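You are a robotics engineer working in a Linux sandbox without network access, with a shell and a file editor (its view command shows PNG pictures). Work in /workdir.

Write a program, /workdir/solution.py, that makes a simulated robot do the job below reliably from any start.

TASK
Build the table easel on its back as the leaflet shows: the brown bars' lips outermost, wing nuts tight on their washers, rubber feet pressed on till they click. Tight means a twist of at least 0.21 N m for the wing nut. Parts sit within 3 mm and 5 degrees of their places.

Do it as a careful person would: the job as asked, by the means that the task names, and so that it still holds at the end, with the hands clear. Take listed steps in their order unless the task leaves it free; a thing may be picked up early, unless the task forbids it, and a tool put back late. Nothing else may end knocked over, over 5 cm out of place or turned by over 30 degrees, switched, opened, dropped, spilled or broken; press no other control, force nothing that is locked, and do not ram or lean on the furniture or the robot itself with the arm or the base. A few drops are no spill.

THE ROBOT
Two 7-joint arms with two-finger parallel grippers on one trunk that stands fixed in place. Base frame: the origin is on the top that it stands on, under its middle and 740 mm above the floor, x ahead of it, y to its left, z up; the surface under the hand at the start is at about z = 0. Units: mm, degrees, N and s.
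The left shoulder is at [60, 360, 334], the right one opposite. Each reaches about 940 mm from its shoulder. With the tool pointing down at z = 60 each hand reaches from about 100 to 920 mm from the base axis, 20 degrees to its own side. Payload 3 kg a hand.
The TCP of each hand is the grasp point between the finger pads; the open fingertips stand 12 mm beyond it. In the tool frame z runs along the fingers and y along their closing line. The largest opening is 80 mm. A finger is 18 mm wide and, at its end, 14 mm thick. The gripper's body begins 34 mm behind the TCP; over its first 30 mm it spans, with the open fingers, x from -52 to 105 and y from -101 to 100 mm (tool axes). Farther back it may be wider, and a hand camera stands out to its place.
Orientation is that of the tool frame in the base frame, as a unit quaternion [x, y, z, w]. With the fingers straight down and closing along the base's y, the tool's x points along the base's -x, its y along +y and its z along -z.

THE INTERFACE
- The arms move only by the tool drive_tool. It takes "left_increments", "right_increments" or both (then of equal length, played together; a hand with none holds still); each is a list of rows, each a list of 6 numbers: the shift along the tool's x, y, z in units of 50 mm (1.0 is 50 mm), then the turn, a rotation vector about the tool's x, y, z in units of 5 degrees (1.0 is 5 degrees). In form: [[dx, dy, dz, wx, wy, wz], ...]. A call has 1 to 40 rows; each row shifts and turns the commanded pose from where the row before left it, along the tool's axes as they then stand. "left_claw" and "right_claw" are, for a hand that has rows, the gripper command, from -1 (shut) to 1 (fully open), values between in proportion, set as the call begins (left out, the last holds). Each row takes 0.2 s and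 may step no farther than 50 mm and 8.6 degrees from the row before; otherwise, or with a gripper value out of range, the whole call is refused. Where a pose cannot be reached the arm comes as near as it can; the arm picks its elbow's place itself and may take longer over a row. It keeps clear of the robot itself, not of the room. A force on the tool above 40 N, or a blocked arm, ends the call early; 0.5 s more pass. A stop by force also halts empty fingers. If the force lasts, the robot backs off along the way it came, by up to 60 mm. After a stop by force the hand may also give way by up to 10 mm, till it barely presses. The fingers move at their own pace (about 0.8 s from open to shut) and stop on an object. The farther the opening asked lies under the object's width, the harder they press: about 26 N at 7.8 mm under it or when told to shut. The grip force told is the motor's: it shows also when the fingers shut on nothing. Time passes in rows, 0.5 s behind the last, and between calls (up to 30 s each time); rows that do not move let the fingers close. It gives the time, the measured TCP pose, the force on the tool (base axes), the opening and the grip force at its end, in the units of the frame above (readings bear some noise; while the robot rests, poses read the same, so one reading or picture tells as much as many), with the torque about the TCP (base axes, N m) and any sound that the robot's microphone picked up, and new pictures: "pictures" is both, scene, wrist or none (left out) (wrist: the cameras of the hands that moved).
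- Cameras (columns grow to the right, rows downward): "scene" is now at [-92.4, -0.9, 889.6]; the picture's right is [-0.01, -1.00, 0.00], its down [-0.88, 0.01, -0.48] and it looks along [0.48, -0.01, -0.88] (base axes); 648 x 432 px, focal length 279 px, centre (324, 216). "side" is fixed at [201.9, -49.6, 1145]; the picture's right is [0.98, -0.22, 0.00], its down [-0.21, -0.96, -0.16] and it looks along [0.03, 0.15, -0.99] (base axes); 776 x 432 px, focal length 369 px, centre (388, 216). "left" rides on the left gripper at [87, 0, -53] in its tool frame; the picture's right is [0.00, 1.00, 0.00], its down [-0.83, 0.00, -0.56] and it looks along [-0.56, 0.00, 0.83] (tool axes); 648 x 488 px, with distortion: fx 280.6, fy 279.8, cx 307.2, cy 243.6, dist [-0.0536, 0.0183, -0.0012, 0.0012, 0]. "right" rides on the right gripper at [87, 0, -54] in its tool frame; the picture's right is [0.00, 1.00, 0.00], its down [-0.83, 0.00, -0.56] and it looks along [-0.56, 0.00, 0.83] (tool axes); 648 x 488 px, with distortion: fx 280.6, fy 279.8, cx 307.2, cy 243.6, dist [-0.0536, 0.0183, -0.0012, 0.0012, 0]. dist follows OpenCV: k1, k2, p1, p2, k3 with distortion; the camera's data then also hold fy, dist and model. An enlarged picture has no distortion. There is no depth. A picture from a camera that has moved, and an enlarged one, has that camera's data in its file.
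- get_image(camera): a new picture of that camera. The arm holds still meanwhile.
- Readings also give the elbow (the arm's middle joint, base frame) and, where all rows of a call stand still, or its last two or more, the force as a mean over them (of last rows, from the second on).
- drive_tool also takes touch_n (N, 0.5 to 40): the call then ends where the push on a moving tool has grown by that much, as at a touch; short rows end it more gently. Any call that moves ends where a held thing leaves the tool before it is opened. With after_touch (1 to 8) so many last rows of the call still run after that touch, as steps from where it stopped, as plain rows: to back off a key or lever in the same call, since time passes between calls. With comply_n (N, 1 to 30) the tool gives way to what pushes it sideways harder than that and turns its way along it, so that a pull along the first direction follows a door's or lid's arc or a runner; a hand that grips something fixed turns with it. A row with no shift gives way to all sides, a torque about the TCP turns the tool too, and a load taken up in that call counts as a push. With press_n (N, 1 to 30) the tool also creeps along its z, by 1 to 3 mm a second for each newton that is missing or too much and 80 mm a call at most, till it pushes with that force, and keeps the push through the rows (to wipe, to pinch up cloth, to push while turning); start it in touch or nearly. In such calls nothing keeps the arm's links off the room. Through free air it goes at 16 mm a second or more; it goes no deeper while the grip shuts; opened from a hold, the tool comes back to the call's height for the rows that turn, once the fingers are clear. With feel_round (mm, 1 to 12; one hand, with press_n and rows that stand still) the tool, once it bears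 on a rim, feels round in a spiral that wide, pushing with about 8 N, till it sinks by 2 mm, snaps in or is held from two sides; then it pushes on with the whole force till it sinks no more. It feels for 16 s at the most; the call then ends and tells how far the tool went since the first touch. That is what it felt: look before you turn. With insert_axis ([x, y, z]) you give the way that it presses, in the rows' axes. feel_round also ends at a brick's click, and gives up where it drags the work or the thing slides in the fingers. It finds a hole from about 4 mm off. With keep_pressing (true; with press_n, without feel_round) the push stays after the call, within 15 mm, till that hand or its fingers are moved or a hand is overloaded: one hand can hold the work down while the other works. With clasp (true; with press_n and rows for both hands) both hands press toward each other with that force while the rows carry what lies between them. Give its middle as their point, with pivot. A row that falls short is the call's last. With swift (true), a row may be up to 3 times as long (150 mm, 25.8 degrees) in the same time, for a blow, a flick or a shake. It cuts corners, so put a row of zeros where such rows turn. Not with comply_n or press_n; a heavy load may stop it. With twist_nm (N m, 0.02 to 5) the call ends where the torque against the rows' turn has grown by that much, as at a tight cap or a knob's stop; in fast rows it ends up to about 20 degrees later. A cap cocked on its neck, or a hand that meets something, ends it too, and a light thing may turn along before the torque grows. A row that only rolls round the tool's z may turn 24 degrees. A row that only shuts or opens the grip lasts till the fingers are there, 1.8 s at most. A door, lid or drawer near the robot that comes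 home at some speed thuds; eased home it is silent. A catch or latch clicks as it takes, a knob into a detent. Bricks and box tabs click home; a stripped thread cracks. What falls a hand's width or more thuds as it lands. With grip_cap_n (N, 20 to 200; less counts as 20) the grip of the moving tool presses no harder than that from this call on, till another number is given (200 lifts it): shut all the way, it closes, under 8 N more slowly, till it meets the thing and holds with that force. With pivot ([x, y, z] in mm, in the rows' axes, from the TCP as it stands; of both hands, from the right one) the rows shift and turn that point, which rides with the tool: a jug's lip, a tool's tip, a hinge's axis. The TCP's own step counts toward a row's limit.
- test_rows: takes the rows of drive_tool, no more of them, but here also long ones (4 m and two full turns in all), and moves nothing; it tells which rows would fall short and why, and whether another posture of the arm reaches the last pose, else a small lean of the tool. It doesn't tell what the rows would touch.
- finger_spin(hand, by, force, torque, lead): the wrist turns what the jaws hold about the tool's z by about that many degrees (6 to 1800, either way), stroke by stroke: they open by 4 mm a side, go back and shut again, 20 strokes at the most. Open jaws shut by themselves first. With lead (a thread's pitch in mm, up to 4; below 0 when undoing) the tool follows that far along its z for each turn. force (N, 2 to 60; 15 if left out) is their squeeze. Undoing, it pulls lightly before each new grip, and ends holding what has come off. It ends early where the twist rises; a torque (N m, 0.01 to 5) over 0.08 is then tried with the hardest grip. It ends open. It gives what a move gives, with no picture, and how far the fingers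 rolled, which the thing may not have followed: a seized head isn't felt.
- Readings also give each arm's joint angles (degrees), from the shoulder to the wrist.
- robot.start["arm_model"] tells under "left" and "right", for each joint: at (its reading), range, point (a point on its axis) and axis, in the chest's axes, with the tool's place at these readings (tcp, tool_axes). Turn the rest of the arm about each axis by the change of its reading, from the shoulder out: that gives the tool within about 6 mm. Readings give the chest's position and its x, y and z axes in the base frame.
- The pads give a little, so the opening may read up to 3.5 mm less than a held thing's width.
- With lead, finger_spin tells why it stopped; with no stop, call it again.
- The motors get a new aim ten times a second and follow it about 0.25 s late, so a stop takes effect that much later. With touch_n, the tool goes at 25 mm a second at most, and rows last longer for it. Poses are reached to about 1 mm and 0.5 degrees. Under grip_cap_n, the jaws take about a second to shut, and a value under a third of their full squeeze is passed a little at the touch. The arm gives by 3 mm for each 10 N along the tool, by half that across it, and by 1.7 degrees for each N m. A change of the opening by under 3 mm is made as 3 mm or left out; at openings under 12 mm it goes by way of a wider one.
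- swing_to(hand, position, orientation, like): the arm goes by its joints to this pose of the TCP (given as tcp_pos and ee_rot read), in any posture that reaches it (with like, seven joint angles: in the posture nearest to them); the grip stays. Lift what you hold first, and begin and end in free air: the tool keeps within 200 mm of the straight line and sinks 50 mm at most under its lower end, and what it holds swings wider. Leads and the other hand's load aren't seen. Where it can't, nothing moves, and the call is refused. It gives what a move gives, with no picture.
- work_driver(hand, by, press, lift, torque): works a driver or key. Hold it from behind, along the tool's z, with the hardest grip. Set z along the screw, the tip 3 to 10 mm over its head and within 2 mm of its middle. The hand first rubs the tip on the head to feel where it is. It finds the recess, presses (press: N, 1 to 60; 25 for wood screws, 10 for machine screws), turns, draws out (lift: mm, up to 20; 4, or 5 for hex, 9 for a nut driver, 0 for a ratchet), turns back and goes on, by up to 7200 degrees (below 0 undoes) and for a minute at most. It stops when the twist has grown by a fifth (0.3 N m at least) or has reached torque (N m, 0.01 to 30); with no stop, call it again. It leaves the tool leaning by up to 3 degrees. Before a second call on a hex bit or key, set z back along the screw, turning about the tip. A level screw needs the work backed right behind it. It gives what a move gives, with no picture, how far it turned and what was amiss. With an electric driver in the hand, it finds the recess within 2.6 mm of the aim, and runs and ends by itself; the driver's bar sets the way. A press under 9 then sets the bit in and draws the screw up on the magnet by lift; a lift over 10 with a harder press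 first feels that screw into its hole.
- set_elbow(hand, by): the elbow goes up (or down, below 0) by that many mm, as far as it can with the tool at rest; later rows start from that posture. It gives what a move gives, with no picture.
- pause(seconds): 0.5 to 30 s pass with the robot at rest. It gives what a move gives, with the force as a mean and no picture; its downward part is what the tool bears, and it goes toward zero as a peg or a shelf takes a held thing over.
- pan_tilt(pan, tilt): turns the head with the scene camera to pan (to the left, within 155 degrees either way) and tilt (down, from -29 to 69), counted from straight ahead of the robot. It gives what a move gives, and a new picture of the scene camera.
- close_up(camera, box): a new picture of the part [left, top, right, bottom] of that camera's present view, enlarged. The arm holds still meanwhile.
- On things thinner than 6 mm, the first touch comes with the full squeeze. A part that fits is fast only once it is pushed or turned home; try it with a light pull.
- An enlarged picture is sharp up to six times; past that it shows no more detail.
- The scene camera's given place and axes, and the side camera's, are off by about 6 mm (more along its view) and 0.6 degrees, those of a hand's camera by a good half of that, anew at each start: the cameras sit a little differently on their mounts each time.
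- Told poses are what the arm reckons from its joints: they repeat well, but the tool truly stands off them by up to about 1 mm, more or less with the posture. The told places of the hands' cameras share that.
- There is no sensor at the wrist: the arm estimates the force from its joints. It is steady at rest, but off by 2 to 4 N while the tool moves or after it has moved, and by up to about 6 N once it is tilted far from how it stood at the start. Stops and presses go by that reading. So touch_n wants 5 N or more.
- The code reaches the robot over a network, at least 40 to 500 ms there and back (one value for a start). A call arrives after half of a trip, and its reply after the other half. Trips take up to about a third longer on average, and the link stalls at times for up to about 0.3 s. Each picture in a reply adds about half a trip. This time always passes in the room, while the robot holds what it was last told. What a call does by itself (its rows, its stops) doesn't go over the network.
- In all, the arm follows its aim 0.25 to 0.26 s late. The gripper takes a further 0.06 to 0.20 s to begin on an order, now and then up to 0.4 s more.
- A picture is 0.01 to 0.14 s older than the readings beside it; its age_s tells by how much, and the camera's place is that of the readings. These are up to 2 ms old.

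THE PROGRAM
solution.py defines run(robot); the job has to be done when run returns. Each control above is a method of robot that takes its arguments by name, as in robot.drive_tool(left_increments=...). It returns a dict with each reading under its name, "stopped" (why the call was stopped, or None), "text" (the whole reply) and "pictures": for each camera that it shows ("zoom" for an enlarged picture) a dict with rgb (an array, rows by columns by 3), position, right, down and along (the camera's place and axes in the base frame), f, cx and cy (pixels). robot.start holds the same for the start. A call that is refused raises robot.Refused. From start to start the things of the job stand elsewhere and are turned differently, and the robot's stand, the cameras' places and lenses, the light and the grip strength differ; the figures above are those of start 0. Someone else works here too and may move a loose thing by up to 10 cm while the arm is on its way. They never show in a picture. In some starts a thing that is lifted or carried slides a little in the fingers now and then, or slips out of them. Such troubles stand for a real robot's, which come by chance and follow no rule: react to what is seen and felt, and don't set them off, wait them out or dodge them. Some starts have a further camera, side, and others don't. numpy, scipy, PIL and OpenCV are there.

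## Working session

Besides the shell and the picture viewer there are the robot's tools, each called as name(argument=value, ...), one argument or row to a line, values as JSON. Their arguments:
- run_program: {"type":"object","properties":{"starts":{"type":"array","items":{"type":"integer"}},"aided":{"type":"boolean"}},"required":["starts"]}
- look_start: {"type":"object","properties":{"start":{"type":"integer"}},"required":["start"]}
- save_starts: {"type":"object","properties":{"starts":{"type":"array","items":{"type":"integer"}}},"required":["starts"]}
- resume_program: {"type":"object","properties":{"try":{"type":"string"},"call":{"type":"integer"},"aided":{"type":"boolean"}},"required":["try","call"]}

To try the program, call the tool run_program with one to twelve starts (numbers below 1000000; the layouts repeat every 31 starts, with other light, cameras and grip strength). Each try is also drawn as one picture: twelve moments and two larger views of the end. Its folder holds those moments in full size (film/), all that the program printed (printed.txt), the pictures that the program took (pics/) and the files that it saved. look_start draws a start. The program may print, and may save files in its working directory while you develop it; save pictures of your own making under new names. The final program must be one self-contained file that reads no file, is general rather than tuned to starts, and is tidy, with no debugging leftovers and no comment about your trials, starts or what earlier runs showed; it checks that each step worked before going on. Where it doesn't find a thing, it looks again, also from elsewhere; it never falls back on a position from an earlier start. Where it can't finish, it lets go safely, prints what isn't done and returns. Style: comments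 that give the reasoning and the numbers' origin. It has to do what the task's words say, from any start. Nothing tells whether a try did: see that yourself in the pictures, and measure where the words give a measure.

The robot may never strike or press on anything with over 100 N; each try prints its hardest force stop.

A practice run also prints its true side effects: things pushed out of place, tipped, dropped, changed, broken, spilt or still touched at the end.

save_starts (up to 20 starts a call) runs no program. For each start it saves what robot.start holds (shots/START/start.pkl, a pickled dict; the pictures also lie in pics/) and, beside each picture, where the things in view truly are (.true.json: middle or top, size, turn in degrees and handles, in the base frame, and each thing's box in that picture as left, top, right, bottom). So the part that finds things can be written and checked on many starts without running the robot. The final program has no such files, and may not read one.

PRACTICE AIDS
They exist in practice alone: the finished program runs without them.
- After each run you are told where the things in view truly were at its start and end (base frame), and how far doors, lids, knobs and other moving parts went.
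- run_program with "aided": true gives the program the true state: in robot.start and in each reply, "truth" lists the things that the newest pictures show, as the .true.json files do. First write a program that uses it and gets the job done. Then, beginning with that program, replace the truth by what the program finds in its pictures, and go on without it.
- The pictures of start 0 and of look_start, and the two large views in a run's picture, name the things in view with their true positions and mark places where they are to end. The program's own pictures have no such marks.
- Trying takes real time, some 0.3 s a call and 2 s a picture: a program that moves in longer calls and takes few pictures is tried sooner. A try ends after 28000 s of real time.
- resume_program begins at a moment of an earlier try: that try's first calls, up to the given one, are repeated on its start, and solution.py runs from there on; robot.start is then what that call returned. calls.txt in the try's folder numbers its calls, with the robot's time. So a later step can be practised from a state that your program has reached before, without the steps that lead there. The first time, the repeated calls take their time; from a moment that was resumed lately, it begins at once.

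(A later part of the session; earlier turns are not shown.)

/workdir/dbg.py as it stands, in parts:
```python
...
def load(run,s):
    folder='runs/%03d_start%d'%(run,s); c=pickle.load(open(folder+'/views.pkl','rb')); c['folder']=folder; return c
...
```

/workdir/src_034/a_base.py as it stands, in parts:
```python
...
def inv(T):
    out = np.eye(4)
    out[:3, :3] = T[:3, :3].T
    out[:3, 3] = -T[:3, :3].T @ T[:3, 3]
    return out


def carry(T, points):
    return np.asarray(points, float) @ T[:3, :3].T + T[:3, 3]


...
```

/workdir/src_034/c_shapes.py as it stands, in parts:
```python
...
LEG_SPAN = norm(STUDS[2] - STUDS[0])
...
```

View /workdir/pics/a.png

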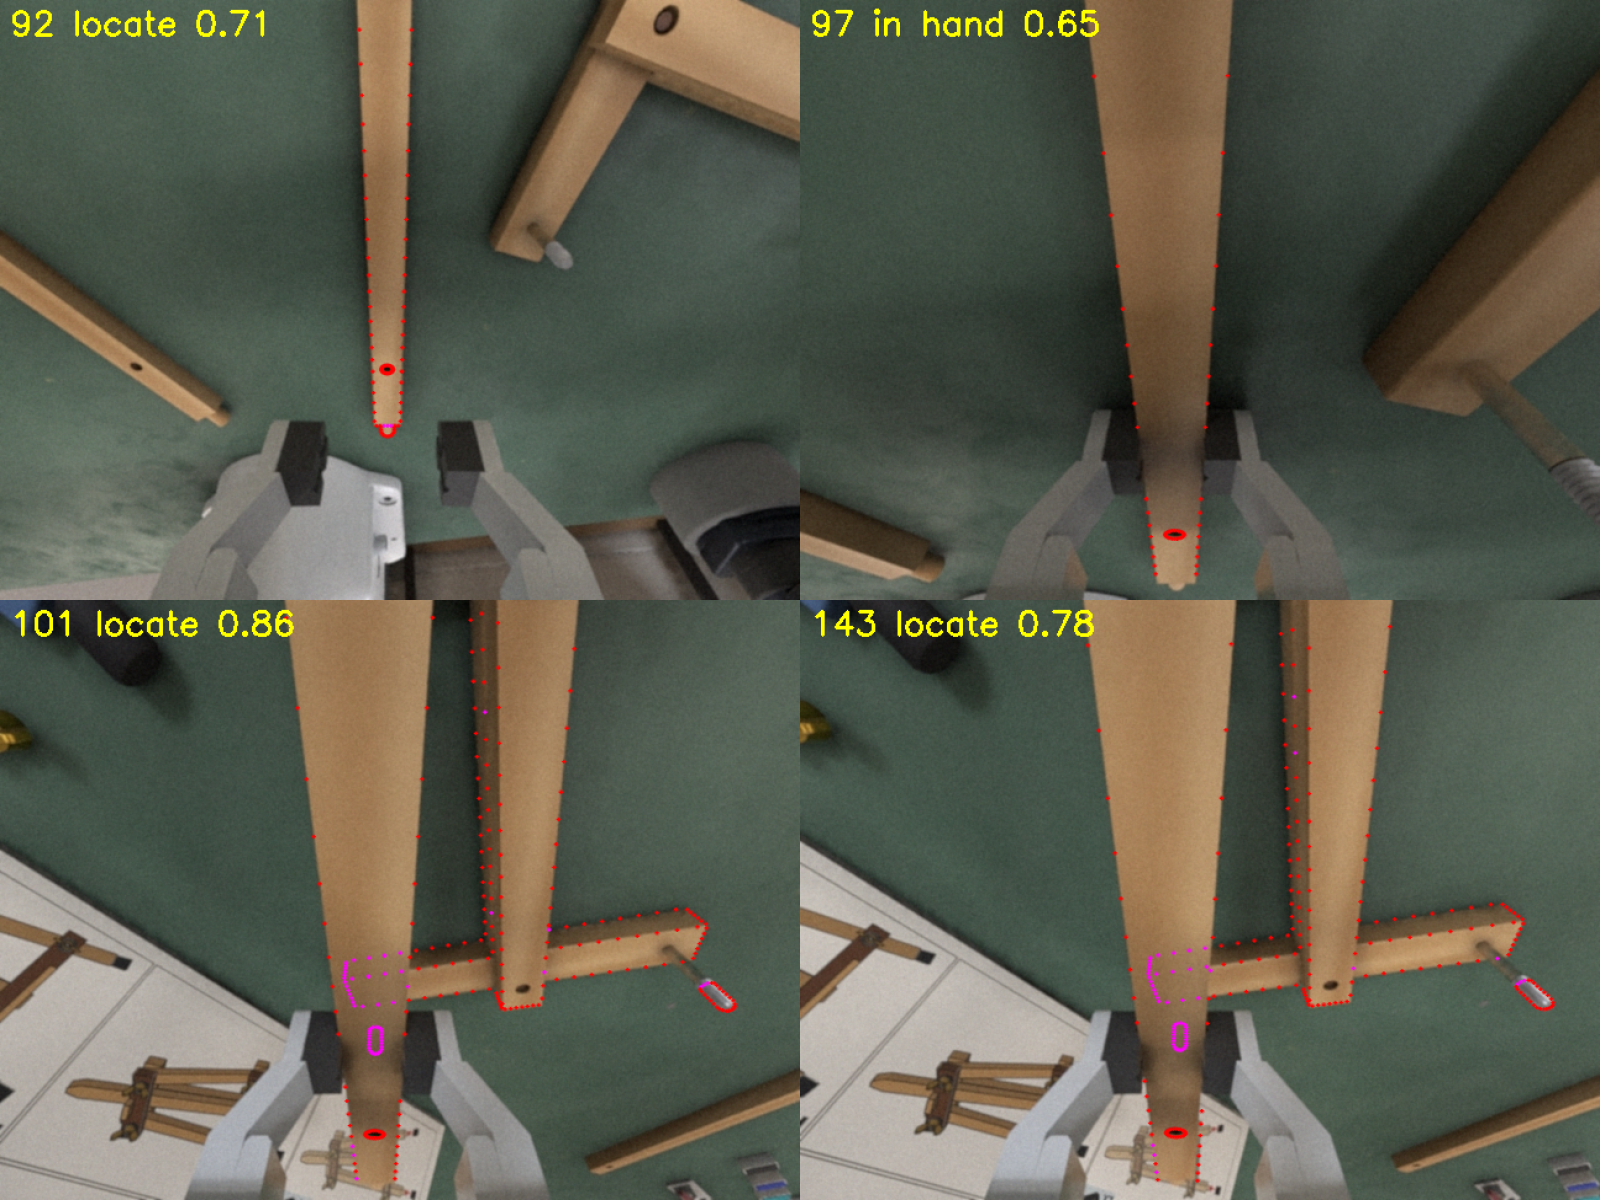

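```bash
cd /workdir; cat > t28.py <<'EOF'
from dbg import *
import sys
SP={'mast':175,'leg':LEG_SPAN,'ledge':150,'bar':74}
for f in sorted(glob.glob('runs/%s_start*'%sys.argv[1])):
    c=pickle.load(open(f+'/views.pkl','rb')); L=[l.split() for l in open(f+'/log.txt') if 'left to go' in l]
    for l in L:
        n=int(l[0]); d=[d for d in c['views'] if d['n']<n and d['name']=='in hand'][-1]; fr=[e for e in c['views'] if e['n']==d['n'] and e['name']=='locate'][-1]
        H=inv(d['tool'])@d['T1']; holes=carry(H,[(s*SP[d['kind']]/2,0,12) for s in(1,-1)])
        print(f[-3:],n,d['kind'],'L' if 'left' in open(f+'/spy.txt').readlines()[d['n']-1] else 'R','holes x',np.sort(holes[:,0]).round(),'tilt %.0f'%np.degrees(np.arcsin(d['tool'][2,0])),'sup %.2f %.2f'%(d['score'],fr['score']),'at',d['tool'][:2,3].round(),'togo %.1f'%float(l[-1]),'FAIL'*(float(l[-1])>2))
EOF
python t28.py 034 | awk '{k=$1$3$5$6$7; if($NF=="FAIL" && k==p) next; p=($NF=="FAIL")?k:""; print}'
```

```text
187 85 mast R holes x [-107.   68.] tilt -0 sup 0.93 0.89 at [306. 158.] togo 0.4 
187 114 leg L holes x [-90.  89.] tilt 0 sup 0.93 0.92 at [324. 103.] togo 0.6 
187 139 leg R holes x [-83.  86.] tilt -20 sup 0.95 0.85 at [326. 216.] togo -0.0 
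187 196 ledge L holes x [-76.  74.] tilt -0 sup 0.73 0.86 at [410. 160.] togo -0.1 
187 221 bar R holes x [-37.  37.] tilt -0 sup 0.89 0.78 at [238. 160.] togo 0.1 
191 83 mast L holes x [-67. 108.] tilt 0 sup 0.96 0.79 at [310.  57.] togo -0.3 
191 108 leg R holes x [-56. 123.] tilt -0 sup 0.65 0.86 at [371.  37.] togo 35.9 FAIL
191 118 leg R holes x [-55. 124.] tilt -1 sup 0.60 0.77 at [370.  35.] togo 36.2 FAIL
191 132 leg R holes x [-52. 127.] tilt -2 sup 0.56 0.84 at [370.  35.] togo 36.7 FAIL
191 150 leg R holes x [-49. 130.] tilt -1 sup 0.65 0.78 at [374.  38.] togo 37.4 FAIL
191 177 leg R holes x [-90.  89.] tilt 0 sup 0.86 0.77 at [347.  11.] togo 0.5 
191 221 leg L holes x [-84.  84.] tilt 20 sup 0.99 0.96 at [252.  68.] togo 0.1 
191 243 ledge R holes x [-75.  75.] tilt 0 sup 0.76 0.79 at [344. 115.] togo 0.1 
191 295 bar R holes x [-18.  56.] tilt -0 sup 0.82 0.79 at [238. -26.] togo -0.0 
192 88 mast L holes x [-27. 138.] tilt 20 sup 0.96 0.96 at [224.  61.] togo 0.4 
192 109 leg L holes x [-85.  84.] tilt 20 sup 0.96 0.85 at [282. 120.] togo 0.5 
192 133 leg L holes x [-83.  86.] tilt -20 sup 0.96 0.89 at [171. 120.] togo -0.4 
192 177 ledge L holes x [-75.  75.] tilt -0 sup 0.83 0.95 at [275.  76.] togo -0.4 
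192 246 bar R holes x [-37.  37.] tilt -0 sup 0.81 0.78 at [181.  44.] togo 0.0 
194 106 mast L holes x [-71. 103.] tilt -0 sup 0.97 0.73 at [300.  19.] togo -0.7 
196 91 mast L holes x [-73. 102.] tilt -0 sup 0.74 0.77 at [292.  51.] togo 9.8 FAIL
196 101 mast L holes x [-74. 101.] tilt -1 sup 0.81 0.80 at [288.  48.] togo 9.3 FAIL
196 113 mast L holes x [-75. 100.] tilt -2 sup 0.88 0.76 at [285.  47.] togo 9.2 FAIL
196 119 mast L holes x [-74. 100.] tilt -3 sup 0.94 0.79 at [287.  48.] togo 9.1 FAIL
196 125 mast L holes x [-75. 100.] tilt -3 sup 0.89 0.80 at [286.  46.] togo 9.1 FAIL
196 173 mast L holes x [-65. 100.] tilt 20 sup 0.95 0.86 at [258.  30.] togo 0.9 
196 199 leg R holes x [-88.  91.] tilt 0 sup 0.97 0.81 at [304.  -7.] togo 36.3 FAIL
196 209 leg R holes x [-88.  91.] tilt -0 sup 0.96 0.83 at [307.  -5.] togo 0.1 
196 248 leg L holes x [-125.   54.] tilt 0 sup 0.73 0.71 at [222.  67.] togo 0.5 
196 276 ledge R holes x [-74.  76.] tilt 0 sup 0.87 0.91 at [350.  86.] togo -0.1 
196 298 bar L holes x [-36.  33.] tilt 20 sup 0.82 0.70 at [199.  -3.] togo -0.1 
198 79 mast L holes x [-100.   65.] tilt -20 sup 0.92 0.79 at [238.  45.] togo 0.1 
199 114 mast L holes x [-147.   28.] tilt 0 sup 0.97 0.87 at [390. 199.] togo 0.4 
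199 137 leg L holes x [-90.  89.] tilt -0 sup 1.00 0.78 at [450. 143.] togo 0.4 
199 161 leg L holes x [-90.  89.] tilt -0 sup 0.93 0.72 at [450. 256.] togo 0.9 
199 186 ledge R holes x [-75.  75.] tilt 0 sup 0.84 0.76 at [536. 198.] togo 12.9 FAIL
200 64 mast L holes x [-55.  85.] tilt 36 sup 0.91 0.80 at [227. 105.] togo 1.2 
200 138 leg L holes x [-158.   21.] tilt 0 sup 0.96 0.66 at [343. -30.] togo 23.6 FAIL
201 65 mast L holes x [-99.  65.] tilt -20 sup 0.86 0.80 at [232.  73.] togo -0.2 
201 89 leg R holes x [-124.   55.] tilt -0 sup 0.73 0.83 at [279.  56.] togo -0.2 
201 133 leg L holes x [-124.   55.] tilt 0 sup 0.86 0.83 at [230.  61.] togo 0.0 
201 176 ledge R holes x [-74.  76.] tilt -0 sup 0.78 0.81 at [250.  72.] togo 22.7 FAIL
201 182 ledge R holes x [-74.  76.] tilt -0 sup 0.83 0.76 at [250.  73.] togo -0.6 
201 206 bar R holes x [-37.  37.] tilt -0 sup 0.90 0.79 at [247. 247.] togo 22.5 FAIL
201 256 bar R holes x [-37.  37.] tilt 1 sup 0.90 0.76 at [251. 248.] togo -0.2 
205 77 mast L holes x [-28. 147.] tilt -0 sup 0.97 0.75 at [329. 132.] togo 2.2 FAIL
205 113 mast L holes x [-70. 105.] tilt 0 sup 0.98 0.83 at [307.  96.] togo 9.9 FAIL
205 130 mast L holes x [-70. 105.] tilt -1 sup 0.98 0.98 at [308.  93.] togo -0.3 
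205 155 leg R holes x [-54. 125.] tilt -0 sup 0.87 0.80 at [274. 133.] togo 0.7 
205 186 leg L holes x [-125.   54.] tilt 0 sup 0.74 0.84 at [358.  84.] togo 0.0 
205 269 ledge L holes x [-72.  68.] tilt 20 sup 0.80 0.72 at [251.   4.] togo -0.2 
205 294 bar R holes x [-38.  36.] tilt 0 sup 0.82 0.81 at [343. 154.] togo -0.0 
211 101 mast L holes x [-143.   28.] tilt -0 sup 0.70 0.88 at [198. 110.] togo 8.5 FAIL
211 107 mast L holes x [-144.   27.] tilt 13 sup 0.80 0.89 at [200. 110.] togo -1.2 
211 160 leg R holes x [-55. 124.] tilt -0 sup 0.98 0.81 at [196.  55.] togo -0.2 
211 229 leg R holes x [-88.  91.] tilt -0 sup 1.00 0.83 at [220.  80.] togo 21.4 FAIL
211 237 leg R holes x [-88.  91.] tilt 0 sup 1.00 0.82 at [219.  82.] togo -0.2 
211 257 ledge R holes x [-75.  75.] tilt -0 sup 0.87 0.92 at [275. 167.] togo -0.1 
211 277 bar R holes x [-16.  41.] tilt 36 sup 0.84 0.74 at [258. -10.] togo 0.2 
214 67 mast L holes x [-101.   63.] tilt 20 sup 0.92 0.81 at [235. 128.] togo 0.2 
214 150 leg R holes x [-87.  92.] tilt 0 sup 0.97 0.66 at [175. 119.] togo -0.4 
214 172 leg L holes x [-85.  83.] tilt 20 sup 0.95 0.90 at [284.  94.] togo 0.3 
214 197 ledge R holes x [-75.  75.] tilt 0 sup 0.92 0.81 at [213.  22.] togo -0.2 
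214 241 bar R holes x [-38.  36.] tilt 0 sup 0.88 0.69 at [246. 192.] togo 23.2 FAIL
214 247 bar R holes x [-38.  36.] tilt 0 sup 0.88 0.68 at [246. 192.] togo -0.6 
```

```bash
cd /workdir; cat src/d_view.py
```

```text
# ---------------------------------------------------------------- pictures

def ramp(value, low, high):
    return np.clip((value - low) / (high - low), 0, 1)


def disc(radius):
    return cv2.getStructuringElement(cv2.MORPH_ELLIPSE, (2 * int(radius) + 1,) * 2)


def stencil(shape, outlines, grow=0):
    """A mask with the hull of each set of (row, column) points filled in."""
    mask = np.zeros(shape, np.uint8)
    for points in outlines:
        hull = cv2.convexHull((np.clip(points[:, ::-1], -1e4, 1e4) * 8).round().astype(np.int32))
        cv2.fillConvexPoly(mask, hull, 1, shift=3)
    return cv2.dilate(mask, disc(grow)) if grow else mask


def sample(image, pixels):
    grid = np.asarray(pixels, np.float32).reshape(len(pixels), -1, 2)
    found = cv2.remap(np.asarray(image, np.float32), grid, None, cv2.INTER_LINEAR, borderMode=cv2.BORDER_REPLICATE)
    return found.reshape(np.shape(pixels)[:-1] + image.shape[2:])


def tints(rgb):
    """Red and blue against green, as logarithms, so that shade does not change them."""
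    log = np.log(rgb + 8.0)
    return log[..., 0] - log[..., 1], log[..., 2] - log[..., 1], log[..., 1]


def mat_colour(rgb):
    """The tints of the green mat in this camera: the yardstick for its colour cast."""
    red, blue, light = tints(cv2.blur(rgb, (5, 5)).astype(np.float32))
    green = (red + blue < -0.15) & (red < -0.04) & (blue < 0.03)
    if green.mean() < 0.03:
        return None
    return np.array([np.median(tint[green]) for tint in (red, blue, light)])


MOUNT = shift(86.65, 0, -53) @ turn("y", -34.18) @ turn("z", 90)       # where a hand's camera is told to sit


class View:
    """An enlarged picture from a hand's camera, with the camera's pose and the hand that hides part of it."""

    def __init__(self, picture, tcp, opening, mount, mat, load):
        self.rgb = picture["rgb"][..., :3].astype(np.float32)
        self.size = np.array(self.rgb.shape[1::-1])
        # The camera's data count from a pixel's corner, OpenCV from its middle.
        self.f, self.centre = picture["f"], np.array([picture["cx"], picture["cy"]]) - 0.5
        # The camera's axes are given in more digits than the tool's; its place strays from the tool's by 1 mm.
        self.tool = shift(*tcp)
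        axes = np.c_[picture["right"], picture["down"], picture["along"]]
        self.tool[:3, :3] = Rotation.from_matrix(axes @ MOUNT[:3, :3].T).as_matrix()
        self.T, self.opening, self.mat = self.tool @ mount, opening, mat
        self.hide(load)
        self.known, self.blob = [], None    # what else is known to lie there; points on the table that outline what is sought
        self.inked = lru_cache(None)(lambda name: self.ink(cv2.GaussianBlur(self.rgb, (0, 0), 0.8), name))

    def hide(self, load):
        """Say what the hand holds, if that counts as in the way."""
        self.hiders = [carry(self.tool, solid) for solid in hand_solids(self.opening) + (load.solids if load else [])]

    def project(self, points):
        p = carry(inv(self.T), points)
        return p[..., :2] / np.maximum(p[..., 2:], 1) * self.f + self.centre

    def ground(self, pixels, z):
        """Where the rays through these pixels meet the level z."""
        slope = (np.asarray(pixels, float) - self.centre) / self.f
        rays = np.concatenate([slope, np.ones_like(slope[..., :1])], -1) @ self.T[:3, :3].T
        return self.T[:3, 3] + rays * (z - self.T[2, 3]) / np.minimum(rays[..., 2:], -1e-3)

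    def inside(self, pixels, margin=2):
        return ((pixels >= margin) & (pixels <= self.size - 1 - margin)).all(-1)

    def ink(self, rgb, name):
        """How surely (0 to 1) each colour is of this kind, judged against the mat's."""
        red, blue, light = (tint - base for tint, base in zip(tints(rgb), self.mat))
        warmth = red - blue
        if name in ("wood", "brass"):       # both have far more red than blue, but brass is yellower
            yellow = ramp(-red - blue, -0.12, 0.08)
            return ramp(warmth, 0.25, 0.45) * (yellow if name == "brass" else 1 - yellow)
        if name == "warm":                  # brass from afar, blurred with the blue board
            return ramp(warmth, 0.1, 0.3)
        if name == "mat":
            return ramp(-red, -0.2, -0.1) * ramp(-abs(blue), -0.25, -0.15)
        if name == "board":
            return ramp(-warmth, 0.2, 0.35)
        if name == "black":
            return ramp(red, 0.06, 0.16) * ramp(-abs(warmth - 0.05), -0.32, -0.2) * ramp(-light, 0.1, 0.35)
        # Steel is neutral, and brighter than the mat unless it mirrors the hand; "grey" allows for that.
        neutral = ramp(red, 0.02, 0.12) * ramp(-abs(warmth), -0.32, -0.2)
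        return neutral * (ramp(light, -0.1, 0.15) if name == "steel" else ramp(light, -0.9, -0.6))

    def paint(self, solids, grow=0):
        """The mask of these convex solids (corners in the base frame)."""
        return stencil(self.size[::-1], [self.project(corners)[:, ::-1] for corners in solids], grow)


def hidden(eye, points, faces):
    """Which points lie behind or within the convex solid with these faces, as seen from eye."""
    at_eye = faces[:, :3] @ eye + faces[:, 3]
    rate = (points - eye) @ faces[:, :3].T
    with np.errstate(divide="ignore", invalid="ignore"):
        crossing = -at_eye / rate
    enters = np.where(rate < 0, crossing, 0).max(1)
    leaves = np.where(rate > 0, crossing, 1).min(1)
    return np.minimum(leaves, 1) > enters


def find_edges(view, shape, T, reach):
    """Look across each visible edge of the shape at T, up to reach mm either way.

    Gives the numbers of the shape's points, the pixels where their edges were found, the edges' normals in the
    picture, the mm for each pixel there, and a weight from 0 to 1 for each find.
    """
    eye = carry(inv(T), view.T[:3, 3])
    sight = eye - shape.point
    front_a, front_b = (sight * shape.face_a).sum(1) > 0, (sight * shape.face_b).sum(1) > 0
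    ring = shape.solid < 0
    # Besides the outline, a flat top shows against its own flanks, which get less light.
    crease = shape.brim & front_a & front_b
    keep = np.flatnonzero(np.where(ring, front_a, front_a != front_b) | crease)
    points = carry(T, shape.point[keep])
    pixels = view.project(points)
    scale = carry(inv(view.T), points)[:, 2] / view.f
    seen = view.inside(pixels, 4) & (scale > 0)
    for index, faces in enumerate(shape.faces):
        own = (shape.solid[keep] == index) | (ring[keep] & (index == 0))
        seen &= own | ~hidden(eye, shape.point[keep], faces + (0, 0, 0, -0.15))
    for corners in view.hiders:
        seen &= ~hidden(view.T[:3, 3], points, ConvexHull(corners).equations)
    keep, points, pixels, scale = keep[seen], points[seen], pixels[seen], scale[seen]
    if len(keep) < 3:
        return keep[:0], pixels[:0], pixels[:0], scale[:0], scale[:0]
    along = view.project(points + 0.1 * shape.along[keep] @ T[:3, :3].T) - pixels
    along /= norm(along)[:, None] + 1e-9
    normal = along[:, ::-1] * (1, -1)
    level = (ring | shape.brim)[keep]
    outward = np.where(level[:, None], shape.face_b[keep], shape.face_a[keep] + shape.face_b[keep])
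    outward = view.project(points + 0.1 * outward @ T[:3, :3].T) - pixels
    normal *= np.sign((normal * outward).sum(1) + 1e-12)[:, None]

    stride = np.maximum(reach / scale / 12, 0.6)[:, None]
    steps = np.arange(-15, 16)
    lines = pixels[:, None] + (steps * stride)[..., None] * normal[:, None]
    profile = sum(sample(view.rgb, lines + k * (stride * along)[:, None]) for k in (-1.2, 0, 1.2)) / 3
    before, after = profile[:, :-6], profile[:, 6:]
    contrast = norm(profile[:, 4:-2] - profile[:, 2:-4]) / (norm(profile[:, 3:-3]) + 60)
    # The part's own colour should end at its edge; a hole is darker than what surrounds it.
    darker = np.log((before.sum(-1) + 30) / (after.sum(-1) + 30))
    right_way = np.full(contrast.shape, 0.5)
    for ink in set(shape.ink[keep]) - {"rim"}:
        rows = shape.ink[keep] == ink
        if ink == "hole":
            right_way[rows] = ramp(np.where(ring[keep][rows, None], darker[rows], -darker[rows]), 0, 0.3)
        elif ink == "pale":
            right_way[rows] = view.ink(before[rows], "wood") * np.maximum(ramp(darker[rows], 0, 0.3), 1 - view.ink(after[rows], "wood"))
        else:
            own = view.ink(before[rows], ink)
            ends = np.maximum(own - view.ink(after[rows], ink), 0) * ~crease[keep][rows, None]
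            right_way[rows] = np.maximum(ends, own * ramp(darker[rows], 0, 0.4) * shape.brim[keep][rows, None])
    distance = abs(steps[3:-3]) * stride * scale[:, None] / np.maximum(reach, 1.5 * scale[:, None])
    merit = np.sqrt(contrast) * (0.1 + right_way) * np.exp(-distance ** 2 / 2) * (distance <= 1.01)
    rows = np.arange(len(keep))
    best = np.clip(merit.argmax(1), 1, merit.shape[1] - 2)
    for _ in range(2):
        best = np.clip(best - 1 + contrast[rows[:, None], best[:, None] + (-1, 0, 1)].argmax(1), 1, merit.shape[1] - 2)
    low, mid, high = (contrast[rows, best + k] for k in (-1, 0, 1))
    offset = steps[3:-3][best] + np.clip((high - low) / np.maximum(2 * (2 * mid - low - high), 1e-6), -0.5, 0.5)
    weight = ramp(mid, 0.015, 0.06) * (0.1 + 0.9 * ramp(right_way[rows, best], 0, 0.5))
    return keep, pixels + offset[:, None] * stride * normal, normal, scale, weight


ON_TABLE = np.array([30, 30, 0, 0, 0, 30.0])


def fit(view, shape, T, give=ON_TABLE, reaches=(5, 3, 1.5, 0.8), axes=np.eye(3)):
    """Move the shape from T till its edges lie on the picture's.

    give: how far it may be off along and about the axes (mm, degrees; 0 holds it).
    Gives the pose, and the share of its visible edges that were found in place.
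    """
    start, change = T, np.zeros(6)
    pivot = shift(*T[:3, 3])
    pivot[:3, :3] = axes

    def moved(v):
        return pivot @ twist(v) @ inv(pivot) @ start

    for reach in reaches:
        seen, found, normal, scale, weight = find_edges(view, shape, T, reach)
        if len(seen) < 8:
            return T, 0.0

        def miss(v):
            return ((view.project(carry(moved(v), shape.point[seen])) - found) * normal).sum(1) * scale

        error = miss(change)
        slope = np.stack([(miss(change + 0.01 * unit) - error) / 0.01 * size if size else 0 * error
                          for unit, size in zip(np.eye(6), give)], 1)
        now = np.divide(change, give, out=np.zeros(6), where=np.array(give) > 0)
        step = np.zeros(6)
        for width in (1.0, 0.6, 0.4, 0.4):
            # Neighbouring edge points err alike, so each counts as uncertain by 0.4 mm.
            trust = weight / (1 + ((error + slope @ step) / np.maximum(width * reach / 2, scale / 2)) ** 2) ** 2 / 0.4 ** 2
            step = -np.linalg.solve((slope.T * trust) @ slope + np.eye(6), (slope.T * trust) @ error + now)
        change = change + step * give
        T = moved(change)
    in_place = ramp(weight, 0, 0.6) * (abs(error + slope @ step) < np.maximum(0.6, 1.1 * scale))
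    # A stick's long sides fit wherever it is along its length, so its ends and holes have to fit as well.
    across = shape.slender & (abs(shape.along[seen, 0]) < 0.75)
    return T, float(min(in_place.mean(), in_place[across].mean() + 0.15 if across.sum() > 5 else 1))


# Straight edges of the pad at +y that its camera sees, as (one end, other end, way out of the pad), with
# y counted from the gripping face: two borders with the finger's white shell, and the pad's two ends.
PAD_EDGES = np.array([[(8.6, 9.65, 9), (9, 9.5, -4), (0, 1, 0)], [(7, 8.1, -5.7), (-7, 8.1, -5.7), (0, 1, 0)],
                      [(7.9, 2, 10.67), (7.9, 6.5, 10.67), (0, 0, 1)], [(-8.8, 2, -5.17), (-8.8, 6, -5.25), (0, 0, -1)]])


def seat_camera(views):
    """How a hand's camera truly sits, from pictures of its own pads; and the share of their edges found."""
    def edges(view):
        lines = PAD_EDGES + np.outer((1, 1, 0), (0, view.opening / 2, 0))
        a, b, out = np.concatenate([lines, lines * (1, -1, 1)]).repeat(8, 0).transpose(1, 0, 2)
        points = a + (b - a) * np.resize(np.linspace(0, 1, 8), len(a))[:, None]
        return [carry(inv(MOUNT), p) for p in (points, points + 0.01 * (b - a), points + out)]

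    def pixels(view, points):
        return points[..., :2] / points[..., 2:] * view.f + view.centre

    # First the shift that has dark within the edges and light beyond them.
    ticks = np.arange(-9, 9.1, 0.75)
    trials = np.array(list(itertools.product(ticks, ticks, 2 * ticks)))
    points, _, out = (p[::2] - trials[:, None] for p in edges(views[0]))
    light = np.log(views[0].rgb.sum(-1) + 30)
    step = sample(light, pixels(views[0], out)) - sample(light, pixels(views[0], 2 * points - out))
    change = np.r_[trials[np.minimum(step, 0.6).mean(1).argmax()], 0, 0, 0]
    for reach in (2, 1.2, 0.8):
        finds, weights = [], []
        for view in views:
            points = edges(view)
            at, along, out = (pixels(view, carry(inv(twist(change)), p)) for p in points)
            normal = (along - at)[:, ::-1] * (1, -1) / norm(along - at)[:, None]
            normal *= np.sign((normal * (out - at)).sum(1))[:, None]
            scale = points[0][:, 2:] / view.f
            steps = np.linspace(-reach, reach, 25) / scale
            profile = sample(view.rgb, at[:, None] + steps[..., None] * normal[:, None]).sum(-1)
            rise = ndimage.gaussian_filter1d(profile, 1.2, order=1, mode="nearest")
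            peak = np.maximum(rise - 0.6 * rise.max(1, keepdims=True), 1e-9)
            found = at + ((peak * steps).sum(1) / peak.sum(1))[:, None] * normal
            finds.append((view, points[0], found, normal * scale))
            weights.append(ramp(rise.max(1) * 12 / reach, 20, 60) * view.inside(at, 5))

        def misses(v):
            return np.array([((pixels(view, carry(inv(twist(v)), points)) - found) * normal).sum(1)
                             for view, points, found, normal in finds])

        # The camera may be off by several mm but only 0.25 degrees; an edge point is sure to 0.25 mm.
        change = least_squares(lambda v: np.r_[(misses(v) * weights).ravel() / 0.25, v / (9, 9, 9, 0.25, 0.25, 0.25)],
                               change, loss="soft_l1").x
    return MOUNT @ twist(change), float(np.mean((abs(misses(change)) < 0.25) & (np.array(weights) > 0.3)))


def slide(image, inside, beside, blind=0):
    """Where the mask inside best covers the image's ink while the mask beside stays off it: score, cell.

    A blind cell counts as a fair match on both sides, so that what is seen decides.
    """
    within, around = image * (1 - blind) + 0.6 * blind, image * (1 - blind) + 0.05 * blind
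    kernel = np.dstack([inside / max(inside.sum(), 1), beside / -max(float(beside.sum()), 1)])
    scores = cv2.matchTemplate(np.dstack([within, around]).astype(np.float32), kernel.astype(np.float32), cv2.TM_CCORR)
    return float(scores.max()), np.array(np.unravel_index(scores.argmax(), scores.shape))


def spot(view, shape, poses, reach):
    """Slide the shape's outline, in each pose, up to reach mm over the table. Gives (score, pose) for each."""
    level = carry(poses[0], shape.corners)[:, 2].mean()
    shadows = np.array([view.ground(view.project(carry(T, shape.corners)), level)[:, :2] for T in poses])
    low, high = shadows.min((0, 1)), shadows.max((0, 1))
    cell = max((high - low).max() / 80, reach / 100)
    size, spare = ((high - low) / cell).astype(int) + 10, int(reach / cell)
    grid = np.dstack([*np.indices(size + 2 * spare) - 5 - spare, np.zeros(size + 2 * spare)]) * cell + (*low, level)
    pixels = view.project(grid)
    width = (int(np.clip(np.median(norm(pixels[1:] - pixels[:-1])), 1, 15)),) * 2
    image = sample(cv2.blur(view.inked(shape.colour), width), pixels)
    blind = (~view.inside(pixels) | (sample(view.paint(view.hiders), pixels) > 0)).astype(np.float32)
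    if shape.colour == "wood":      # an end may lie under the robot's white plinth, behind a leaflet or on other wood
        blind = np.maximum(blind, sample(np.maximum(cv2.blur(view.inked("steel"), width), view.paint(view.known)), pixels))
    if view.blob is not None:       # a neighbour of the same colour counts for less
        image *= 0.55 + 0.45 * stencil(image.shape, [(view.blob[:, :2] - grid[0, 0, :2]) / cell], 4 / cell)
    found = []
    for T, shadow in zip(poses, shadows):
        inside = stencil(size, np.split((shadow - low) / cell + 5, np.cumsum([len(s) for s in shape.solids])[:-1]))
        score, at = slide(image, inside, cv2.dilate(inside, disc(3)) - inside, blind)
        found.append((score, shift(*(at - spare) * cell) @ T))
    return found


def bedded(shape, T, beds):
    """A stick's pose once it has settled on the map of heights beds, where its middle is lowest."""
    way = flat(*carry(T, shape.middle)[:2], 0, heading(T[:, 0]))
    x = np.linspace(-1, 1, 60) * (shape.radius - 8)
    under = beds.height(carry(way, np.outer(x, (1, 0, 0))))
    rise, pitch = min(((under + np.tan(np.radians(pitch)) * x).max() + abs(pitch) / 100, pitch) for pitch in np.arange(-20, 20.1, 0.5))
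    return way @ shift(z=rise) @ turn("y", pitch) @ shape.resting(turn("x", roll_of(T)))


def refine(view, shape, T, give):
    """As fit, from a rough pose; a stick is tried from three places along its length, and may lean if it is off the mat."""
    size = min(shape.radius / 8, 5)
    if shape.slender and carry(T, shape.middle)[2] > carry(shape.resting(turn("x", roll_of(T))), shape.middle)[2] + 1:
        give = give + (0, 0, 2, 1, 1, 0)
    return max((fit(view, shape, T @ shift(x), give, (size, size * 0.6, size * 0.4, 0.7))
                for x in ((0, -6, 6) if shape.slender else (0,))), key=lambda fitted: fitted[1])


Sighting = namedtuple("Sighting", "score kind T")


def identify(view, shapes, point, reach, beds):
    """Which of the shapes (by kind) best explains the picture near point (on what it rests on), and how it lies.

    The score is 1 for a flawless match.
    """
    best = Sighting(0, None, None)
    for rank, (kind, shape) in itertools.product(range(4), shapes.items()):
        if rank >= len(RESTS[kind]) or (rank and kind in WOOD and best.score > 0.76):
            continue
        rest = shape.resting(RESTS[kind][rank])
        round_ = kind in ("washer", "foot") and lean(rest) % 180 < 1
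        yaws = np.arange(0, 360, 360 if round_ else 3 if shape.radius > 40 else 10)
        found = spot(view, shape, [flat(*point, yaw) @ rest for yaw in yaws], reach)
        scores = np.array([score for score, _ in found])
        # Many parts have nearly the same outline end for end; their edges and holes decide.
        for index in {scores.argmax(), (scores - (abs(wrap(yaws - yaws[scores.argmax()])) < 150)).argmax()}:
            outline, T = found[index]
            if outline > max(0.35, 2 * best.score - 1):
                for _ in range(2 * shape.slender):
                    if abs(bedded(shape, T, beds) - T).max() > 0.5:
                        outline, T = spot(view, shape, [bedded(shape, T, beds)], 20)[0]
                T, support = refine(view, shape, T, ON_TABLE * (1, 1, 1, 1, 1, not round_))
                note("   try", kind, round(lean(rest)), "%.2f %.2f" % (outline, support), level=2)  #DBG
                best = max(best, Sighting((outline + support) / 2, kind, T), key=lambda s: s.score)
    return best


CLUE_INKS = {"board": "board", "wood": "wood", "brass": "warm", "black": "black", "grey": "steel"}


def clues(view, known):
    """Blobs of a part's colour on the mat or the board, other than these solids: (colour, mask), largest first."""
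    masked = view.paint(known, 3) | view.paint(view.hiders, 4)
    ground = np.maximum(view.inked("mat"), view.inked("board"))
    found = []
    for ink in CLUE_INKS:
        mask = cv2.morphologyEx((view.inked(CLUE_INKS[ink]) > 0.5) * (1 - masked), cv2.MORPH_OPEN, disc(1))
        labels, _ = ndimage.label(mask, np.ones((3, 3)))
        for index in np.flatnonzero(np.bincount(labels.ravel())[1:] >= 14) + 1:
            blob = (labels == index).astype(np.uint8)
            around = (cv2.dilate(blob, disc(5)) > cv2.dilate(blob, disc(2))) & (masked == 0)
            if around.any() and ground[around].mean() > 0.55:
                found.append((ink, blob))
    return sorted(found, key=lambda clue: -int(clue[1].sum()))
```

```bash
cd /workdir; L(){ awk -v a=$2 -v b=$3 '$1>=a && $1<=b' runs/034_start$1/log.txt | grep -v " tent \|calibrate\| stroke " | cut -c1-${4:-150}; }; L 201 168 262; grep calibrate runs/034_start201/log.txt; ./sp 034 201 200 208 200
```

```text
169 251 in hand ledge [-0.01  0.13 -0.15  0.15  0.29  0.2 ] 0.78
169 251 locate frame 0.81 [-0.4  -0.16 -0.  ]
176 259 left to go 22.746309670922777
179 262 in hand ledge [-0.    0.05 -0.23  0.2   0.16 -0.19] 0.83
179 262 locate frame 0.76 [-0.27 -0.06 -0.  ]
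182 267 left to go -0.587793588566349
186 270 laid ledge [ 0.37 -0.98  0.61 -0.02  0.39  0.12] 1.8 0.70
186 270 STEP top bar
186 270 fetch top bar right [ 472.84 -177.89   12.  ] costs 0.0 0.0 0.4
190 276 locate bar 1.00 [-0.72 -0.52  0.  ]
193 281 grip 23.5 20.5 27.5 [-0.42  0.21 -0.9 ]
195 282 in hand bar [ 0.18 -0.04 -0.42  0.09 -0.27 -0.05] 0.97
199 290 in hand bar [-0.35 -0.04 -0.03  0.6   0.21 -0.07] 0.90
199 290 locate frame 0.79 [0.26 0.55 0.  ]
206 299 left to go 22.548122760641185
209 301 in hand bar [-0.03  0.06  0.05  0.28  0.   -0.04] 0.91
209 301 locate frame 0.78 [-0.22  0.5   0.  ]
216 310 left to go 23.90257416555786
219 312 in hand bar [-0.02  0.1  -0.04  0.31  0.05  0.09] 0.91
219 312 locate frame 0.73 [ 0.08 -0.    0.  ]
226 321 left to go 23.56397388442609
229 323 in hand bar [ 0.11 -0.02  0.04 -0.04 -0.36 -0.07] 0.90
229 323 locate frame 0.76 [ 0.37 -0.25 -0.  ]
236 331 left to go 23.90957990222973
239 334 in hand bar [-0.05  0.06 -0.02  0.12  0.08  0.05] 0.92
239 334 locate frame 0.74 [-0.64 -0.12  0.  ]
246 342 left to go 23.492303742862525
249 345 in hand bar [ 0.03  0.    0.03  0.09 -0.09  0.01] 0.90
249 345 locate frame 0.76 [-0.18  0.67  0.  ]
256 355 left to go -0.18035474985681077
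260 359 laid top bar [-0.08 -0.42 -0.55 -0.07 -0.05 -0.04] 0.7 0.64
260 359 STEP washer 1
260 359 move frame right [ 450. -240.    0.] -120.00000000000001 
7 8 calibrate left [-2.6  -3.08  0.42 -0.03 -0.   -0.36] 0.9765625
26 38 calibrate right [ 1.6   2.25 -8.86  0.04 -0.07 -0.04] 1.0
200 291.2 {right: 1x} | r p[252,247.2,77.9] F[-0.3,-1.3,2.2] M[0.21,0.02,0.09] o23.2 q[52,38,21,106,-21,40,85] 
201 292.4 {right: 3x} | r p[252,247,65.9] F[0.9,-1.5,1.8] M[0.25,0.05,0.13] o23.2 q[53,40,20,106,-21,39,86] 
202 293.7 {right: 3x} | r p[251.3,247.9,65.8] F[1.2,-0.9,-0.5] M[0.27,0.1,0.12] o23.2 q[53,40,20,106,-21,39,86] 
203 294.9 {right: 3x} | r p[251.3,248,65.8] F[1.2,-0.9,-0.5] M[0.28,0.09,0.13] o23.2 q[53,40,20,106,-21,39,86] 
204 296.1 {right: 3x} | r p[250.2,248.3,65.7] F[1.1,-0.9,-0.6] M[0.26,0.11,0.09] o23.2 q[53,40,20,106,-21,39,86] 
205 297.3 {right: 3x} | r p[251.2,248.1,65.6] F[-0.3,0.1,-0.1] M[0.11,0.02,0.06] o23.2 q[53,40,20,106,-21,39,86] 
206 298.6 {touch_n: 6,right: 10x} | r p[251.2,248.3,62.1] F[-1.3,0.1,-0.5] M[0.11,-0.01,-0.01] o23.2 q[53,40,20,105,-21,39,86]  / stopped in row 3 (right hand): the force on the tool changed by as muc
207 299.9 {right: 3x} | r p[251.3,247.5,86.3] F[0.6,-1.2,-0.1] M[0.08,0.15,-0.11] o23.2 q[52,37,21,106,-20,41,85] 
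208 301.1 pause {seconds: 0.6} 
```

```bash
cd /workdir; cat > lg <<'EOF'
#!/bin/bash
# lg RUN START from to [width]
awk -v a=$3 -v b=$4 '$1>=a && $1<=b' runs/$1_start$2/log.txt | grep -v " tent \|calibrate\| stroke .* None " | sed -e 's/  */ /g; s/\[ /[/g; s/ \]/]/g; s/\. / /g; s/\.\]/]/g; s/stopped in row.*measured one/STOP/; s/\(\.[0-9][0-9]\)[0-9]*/\1/g' | cut -c1-${5:-150}
EOF
chmod +x lg; ./lg 034 200 95 200 | grep -v "seen .* 0\.4[0-9] "; ./sp 034 200 100 104 250;  ./sp 034 200 138 176 250 | grep -v "close_up\|pause"
```

```text
97 146 locate leg 0.63 [-2.46 0.67 0]
97 146 seen ['leg'] [470 314 6] 15 leg 0.7 0 [492.58 313.17 0] 0
100 151 grip 17.3 14.5 21.5 [-0.26 0.24 -0.5]
102 153 in hand leg [1.7 0.33 0.3 0.03 0.32 0.32] 0.96
103 155 TROUBLE a part slipped out of the fingers
110 167 seen ['leg'] [356 366 10] 75 leg 0.77 0 [381.39 365.9 0] 0
111 167 seen ['leg'] [470 313 10] 75 leg 0.73 0 [494.84 312.87 0] 0
117 173 seen ['leg'] [470 313 10] 75 leg 0.83 0 [494.65 312.59 0] 0
118 173 seen ['foot'] [305 559 10] 15 foot 0.68 87 [315.28 559.27 8.05] -178
118 173 STEP first leg
118 173 fetch first leg left [469.23 314.64 6] costs 1.2 0.0 0.2
122 181 locate leg 0.58 [-0.78 0.56 0]
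122 181 seen ['leg'] [469 315 6] 15 leg 0.72 0 [493.88 312.54 0] 0
125 187 grip 17.3 14.5 21.5 [-0.01 1.42 -0.6]
127 188 in hand leg [-1.27 -0.1 0.69 -0.05 -0.39 -0.19] 0.96
131 200 in hand leg [0.12 0.14 -0.12 -0.05 -0.01 0.13] 0.96
131 200 locate frame 0.66 [-0.16 0.28 0]
138 210 left to go 23.59
141 212 in hand leg [0.24 -0.01 -0.17 0.11 -1.3 -0.02] 0.76
141 212 locate frame 0.65 [-0.86 0.39 0]
147 222 left to go 9.95
150 225 in hand leg [0.36 -0.04 8.65 0.01 -5.85 0.04] 0.88
150 225 locate frame 0.11 [-1.61 0.84 -0]
150 225 TROUBLE the frame was not where it had been
157 242 seen ['nut'] [323 -79 10] 16 nut 0.9 0 [321.47 -77.94 0] 0
174 267 TROUBLE the left arm fell short or met something
179 274 set down leg [-0.84 -0.32 33.89]
183 277 locate leg 0.11 [1.25 -0.57 0]
183 277 TROUBLE the leg was not where it had been
193 290 seen ['frame', 'leg'] [275 594 10] 107 leg 0.6 90 [268.99 513.1 9] -87
199 297 seen ['frame', 'leg'] [273 581 10] 103 leg 0.6 0 [258.11 503.06 0] 0
100 151.4 {left_claw: -1,left: 1x} | l p[422.5,318.5,13.5] F[-0.2,-0.2,0.3] M[-0.01,-0.03,0.07] o17.3 q[8,20,0,159,6,1,-183] 
101 152.7 pause {seconds: 0.6} 
102 152.7 close_up {camera: left,box: [0,0,648,488]} | l pNone FNone MNone oNone q[] 
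103 154.7 {left: 5x} | l p[422.1,318.4,75.5] F[-0.6,0.3,-1.3] M[0.11,-0.13,-0.25] o0.0 q[11,6,-4,162,2,12,-179]  / stopped in row 5 (left hand): the held thing left the tool; 
104 156.3 {left_claw: -0.8,left: 1x} | l p[422.2,318.3,75.4] F[-0.8,0.2,-1.3] M[0.12,-0.14,-0.25] o8.1 q[11,6,-4,162,2,12,-179] 
138 209.5 {touch_n: 6,left: 14x} | l p[342.3,-30.1,50.9] F[-0.8,0.2,-0.5] M[0.02,0,-0.08] o17.3 q[34,23,17,139,-20,20,-123]  / stopped in row 7 (left hand): the force on the tool changed by as much as was asked; the commanded pose now lies on the row
139 210.9 {left: 4x} | l p[341.3,-30.1,85.7] F[0.4,0.2,-1.1] M[-0.09,-0.18,-0.02] o17.3 q[30,18,22,140,-16,24,-127] 
142 213.6 {left: 1x} | l p[339.5,-30.6,79.2] F[-0.3,0.9,-1] M[0.02,-0.12,-0.01] o17.3 q[32,18,20,141,-19,22,-124] 
143 214.9 {left: 3x} | l p[340.1,-30.7,67.7] F[0.3,0.3,-0.6] M[0.02,-0.29,0.01] o17.3 q[33,20,18,140,-21,21,-122] 
144 216.2 {left: 3x} | l p[340.1,-30.7,67.8] F[0.2,0.3,-0.5] M[0.01,-0.3,0.01] o17.3 q[33,20,18,140,-21,21,-122] 
145 217.5 {left: 3x} | l p[340.1,-30.7,67.8] F[0.2,0.4,-0.6] M[0,-0.3,0.01] o17.3 q[33,20,18,140,-21,21,-122] 
146 218.8 {left: 3x} | l p[340.6,-30.2,67.6] F[-0.5,0.2,-1.5] M[-0.03,-0.31,0] o17.3 q[33,20,18,140,-21,20,-122] 
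147 221.8 {touch_n: 6,left: 14x} | l p[340.3,-30,39] F[-0.1,0.5,-1.6] M[-0.07,-0.04,0.01] o17.3 q[36,25,15,139,-25,17,-120]  / stopped in row 12 (left hand): the force on the tool changed by as much as was asked; the commanded pose now lies on the ro
148 223.6 {left: 5x} | l p[339.5,-30.2,87.3] F[0.4,1,-3.2] M[-0.26,-0.19,-0.31] o17.3 q[31,17,21,141,-19,23,-124] 
151 226.5 {left: 1x} | l p[339.7,-30.2,89.6] F[0.5,0,-3.3] M[-0.05,-0.22,-0.37] o17.3 q[30,17,22,141,-19,23,-124] 
152 233.7 {left: 32x} | l p[328.9,589.1,401.4] F[-1.8,-1.1,-3.1] M[0,-0.1,-0.12] o17.3 q[-32,-23,-7,130,-2,94,3] 
153 239.3 {right: 24x} | r p[294.9,40.3,259.2] F[-0.6,-0.5,-0.7] M[0.16,0.05,-0.02] o35.8 q[-13,1,65,128,21,70,42] 
154 240.8 {right_claw: 1,right: 1x} | r p[295.2,40.1,259.1] F[-0.7,-0.7,-0.6] M[0.18,0.02,-0.03] o80.0 q[-13,1,65,128,21,70,42] 
158 244.7 {right: 4x} | r p[365,150.6,258.2] F[-0.2,-0.7,-0.4] M[-0.05,0.01,0.16] o80.0 q[6,34,55,100,-4,74,62] 
159 245.6 {right_claw: 1,right: 1x} | r p[365.1,150.3,258.4] F[-0.6,-0.5,0.1] M[-0.05,-0.05,0.21] o80.0 q[6,33,55,100,-4,74,62] 
162 250.6 {right: 13x} | r p[366.1,-71,259.4] F[0.1,0.9,-0.7] M[-0.19,-0.01,0.26] o80.0 q[-19,-7,55,132,21,75,24] 
163 251.4 {right_claw: 1,right: 1x} | r p[366,-70.1,258.8] F[-0.2,0.3,-0.3] M[-0.22,-0.05,0.19] o80.0 q[-19,-7,55,132,21,75,24] 
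166 256.4 swing_to {hand: left,position: [460.44,552.35,348.61],orientation: [-0.13,0.97,-0.21,0.07],like: [-39.62,-16.12,4.11,134.55,28.32,69.21,-32.88]} | l p[460.6,552.3,348.1] F[-0.1,1,-2.5] M[-0.26,-0.07,0] o17.3 q[-38,-16,2,134,28,69,-32] 
167 258.1 swing_to {hand: left,position: [529.82,571.86,297.77],orientation: [-0.05,0.94,-0.19,0.29],like: [-47.25,-8.54,15.32,139.1,58.95,44.81,-68.26]} | l p[529.7,572.4,297.4] F[-0.4,1.1,-1.8] M[-0.08,-0.05,-0.03] o17.3 q[-47,-8,15,139,59,45,-68] 
168 259.9 swing_to {hand: left,position: [505,612.76,216.44],orientation: [-0.06,0.93,-0.04,0.35],like: [-54.87,-0.95,26.52,143.64,89.57,20.42,-103.63]} | l p[505.1,612.9,216.6] F[1.3,0.4,-1.9] M[0.01,0.01,0.15] o17.3 q[-44,-1,15,144,88,20,-103] 
169 261.8 swing_to {hand: left,position: [391.73,595.75,126.58],orientation: [-0.07,0.97,0.07,0.2],like: [-62.5,6.63,37.73,148.19,120.19,-3.97,-139.01]} | l p[390.7,595.6,125.8] F[0.3,1.5,-1.5] M[-0.16,0.19,0.02] o17.3 q[-56,6,31,149,119,-3,-138] 
170 swing_to {hand: left,position: [253.39,484.81,99.26],orientation: [0,1,-0,-0.07],like: [-70.12,14.21,48.94,152.74,150.81,-28.37,-174.39]} REFUSED it found no way there; nothing moved
171 263.4 swing_to {hand: left,position: [340.82,503.71,107.67],orientation: [0.05,0.99,0.07,0.12],like: [-65.67,3.62,51.41,155.8,136.45,-8.44,-158.11]} | l p[339.9,503.8,107.5] F[0.2,1.8,-1] M[-0.31,0.05,-0.04] o17.3 q[-62,4,46,155,143,-8,-166] 
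172 264.7 swing_to {hand: left,position: [253.39,484.81,99.26],orientation: [0,1,-0,-0.07],like: [-70.12,14.21,48.94,152.74,150.81,-28.37,-174.39]} | l p[253.4,485,100] F[-0.3,0.4,-1.7] M[-0.09,-0.11,-0.1] o17.3 q[-71,14,50,153,151,-28,-174] 
173 265.6 {left: 1x} | l p[253.8,485.9,75.8] F[-0.6,0.3,-0.9] M[-0.17,-0.21,-0.14] o17.3 q[-64,18,44,154,142,-25,-164] 
174 266.7 {left: 1x} | l p[254.1,485.9,57.5] F[-0.4,-0.5,1.9] M[-0.06,-0.2,0.01] o17.6 q[-58,21,40,154,137,-23,-159]  / stops so far: 1,the hardest at 40 N / stopped in row 1 (left hand): the force on the tool passed its limit at 40 N (the readings a
175 268.2 {left: 4x} | l p[253,486.2,89.9] F[-1.2,-0.5,-1.9] M[0.02,-0.21,-0.16] o17.4 q[-70,16,49,153,147,-28,-170]  / stops so far: 1,the hardest at 40 N
176 270.1 {left: 2x} | l p[192.1,488.7,76] F[0.2,-0.6,-0.7] M[0.06,-0.24,-0.07] o17.4 q[-72,12,46,163,142,-20,-169]  / stops so far: 1,the hardest at 40 N
```

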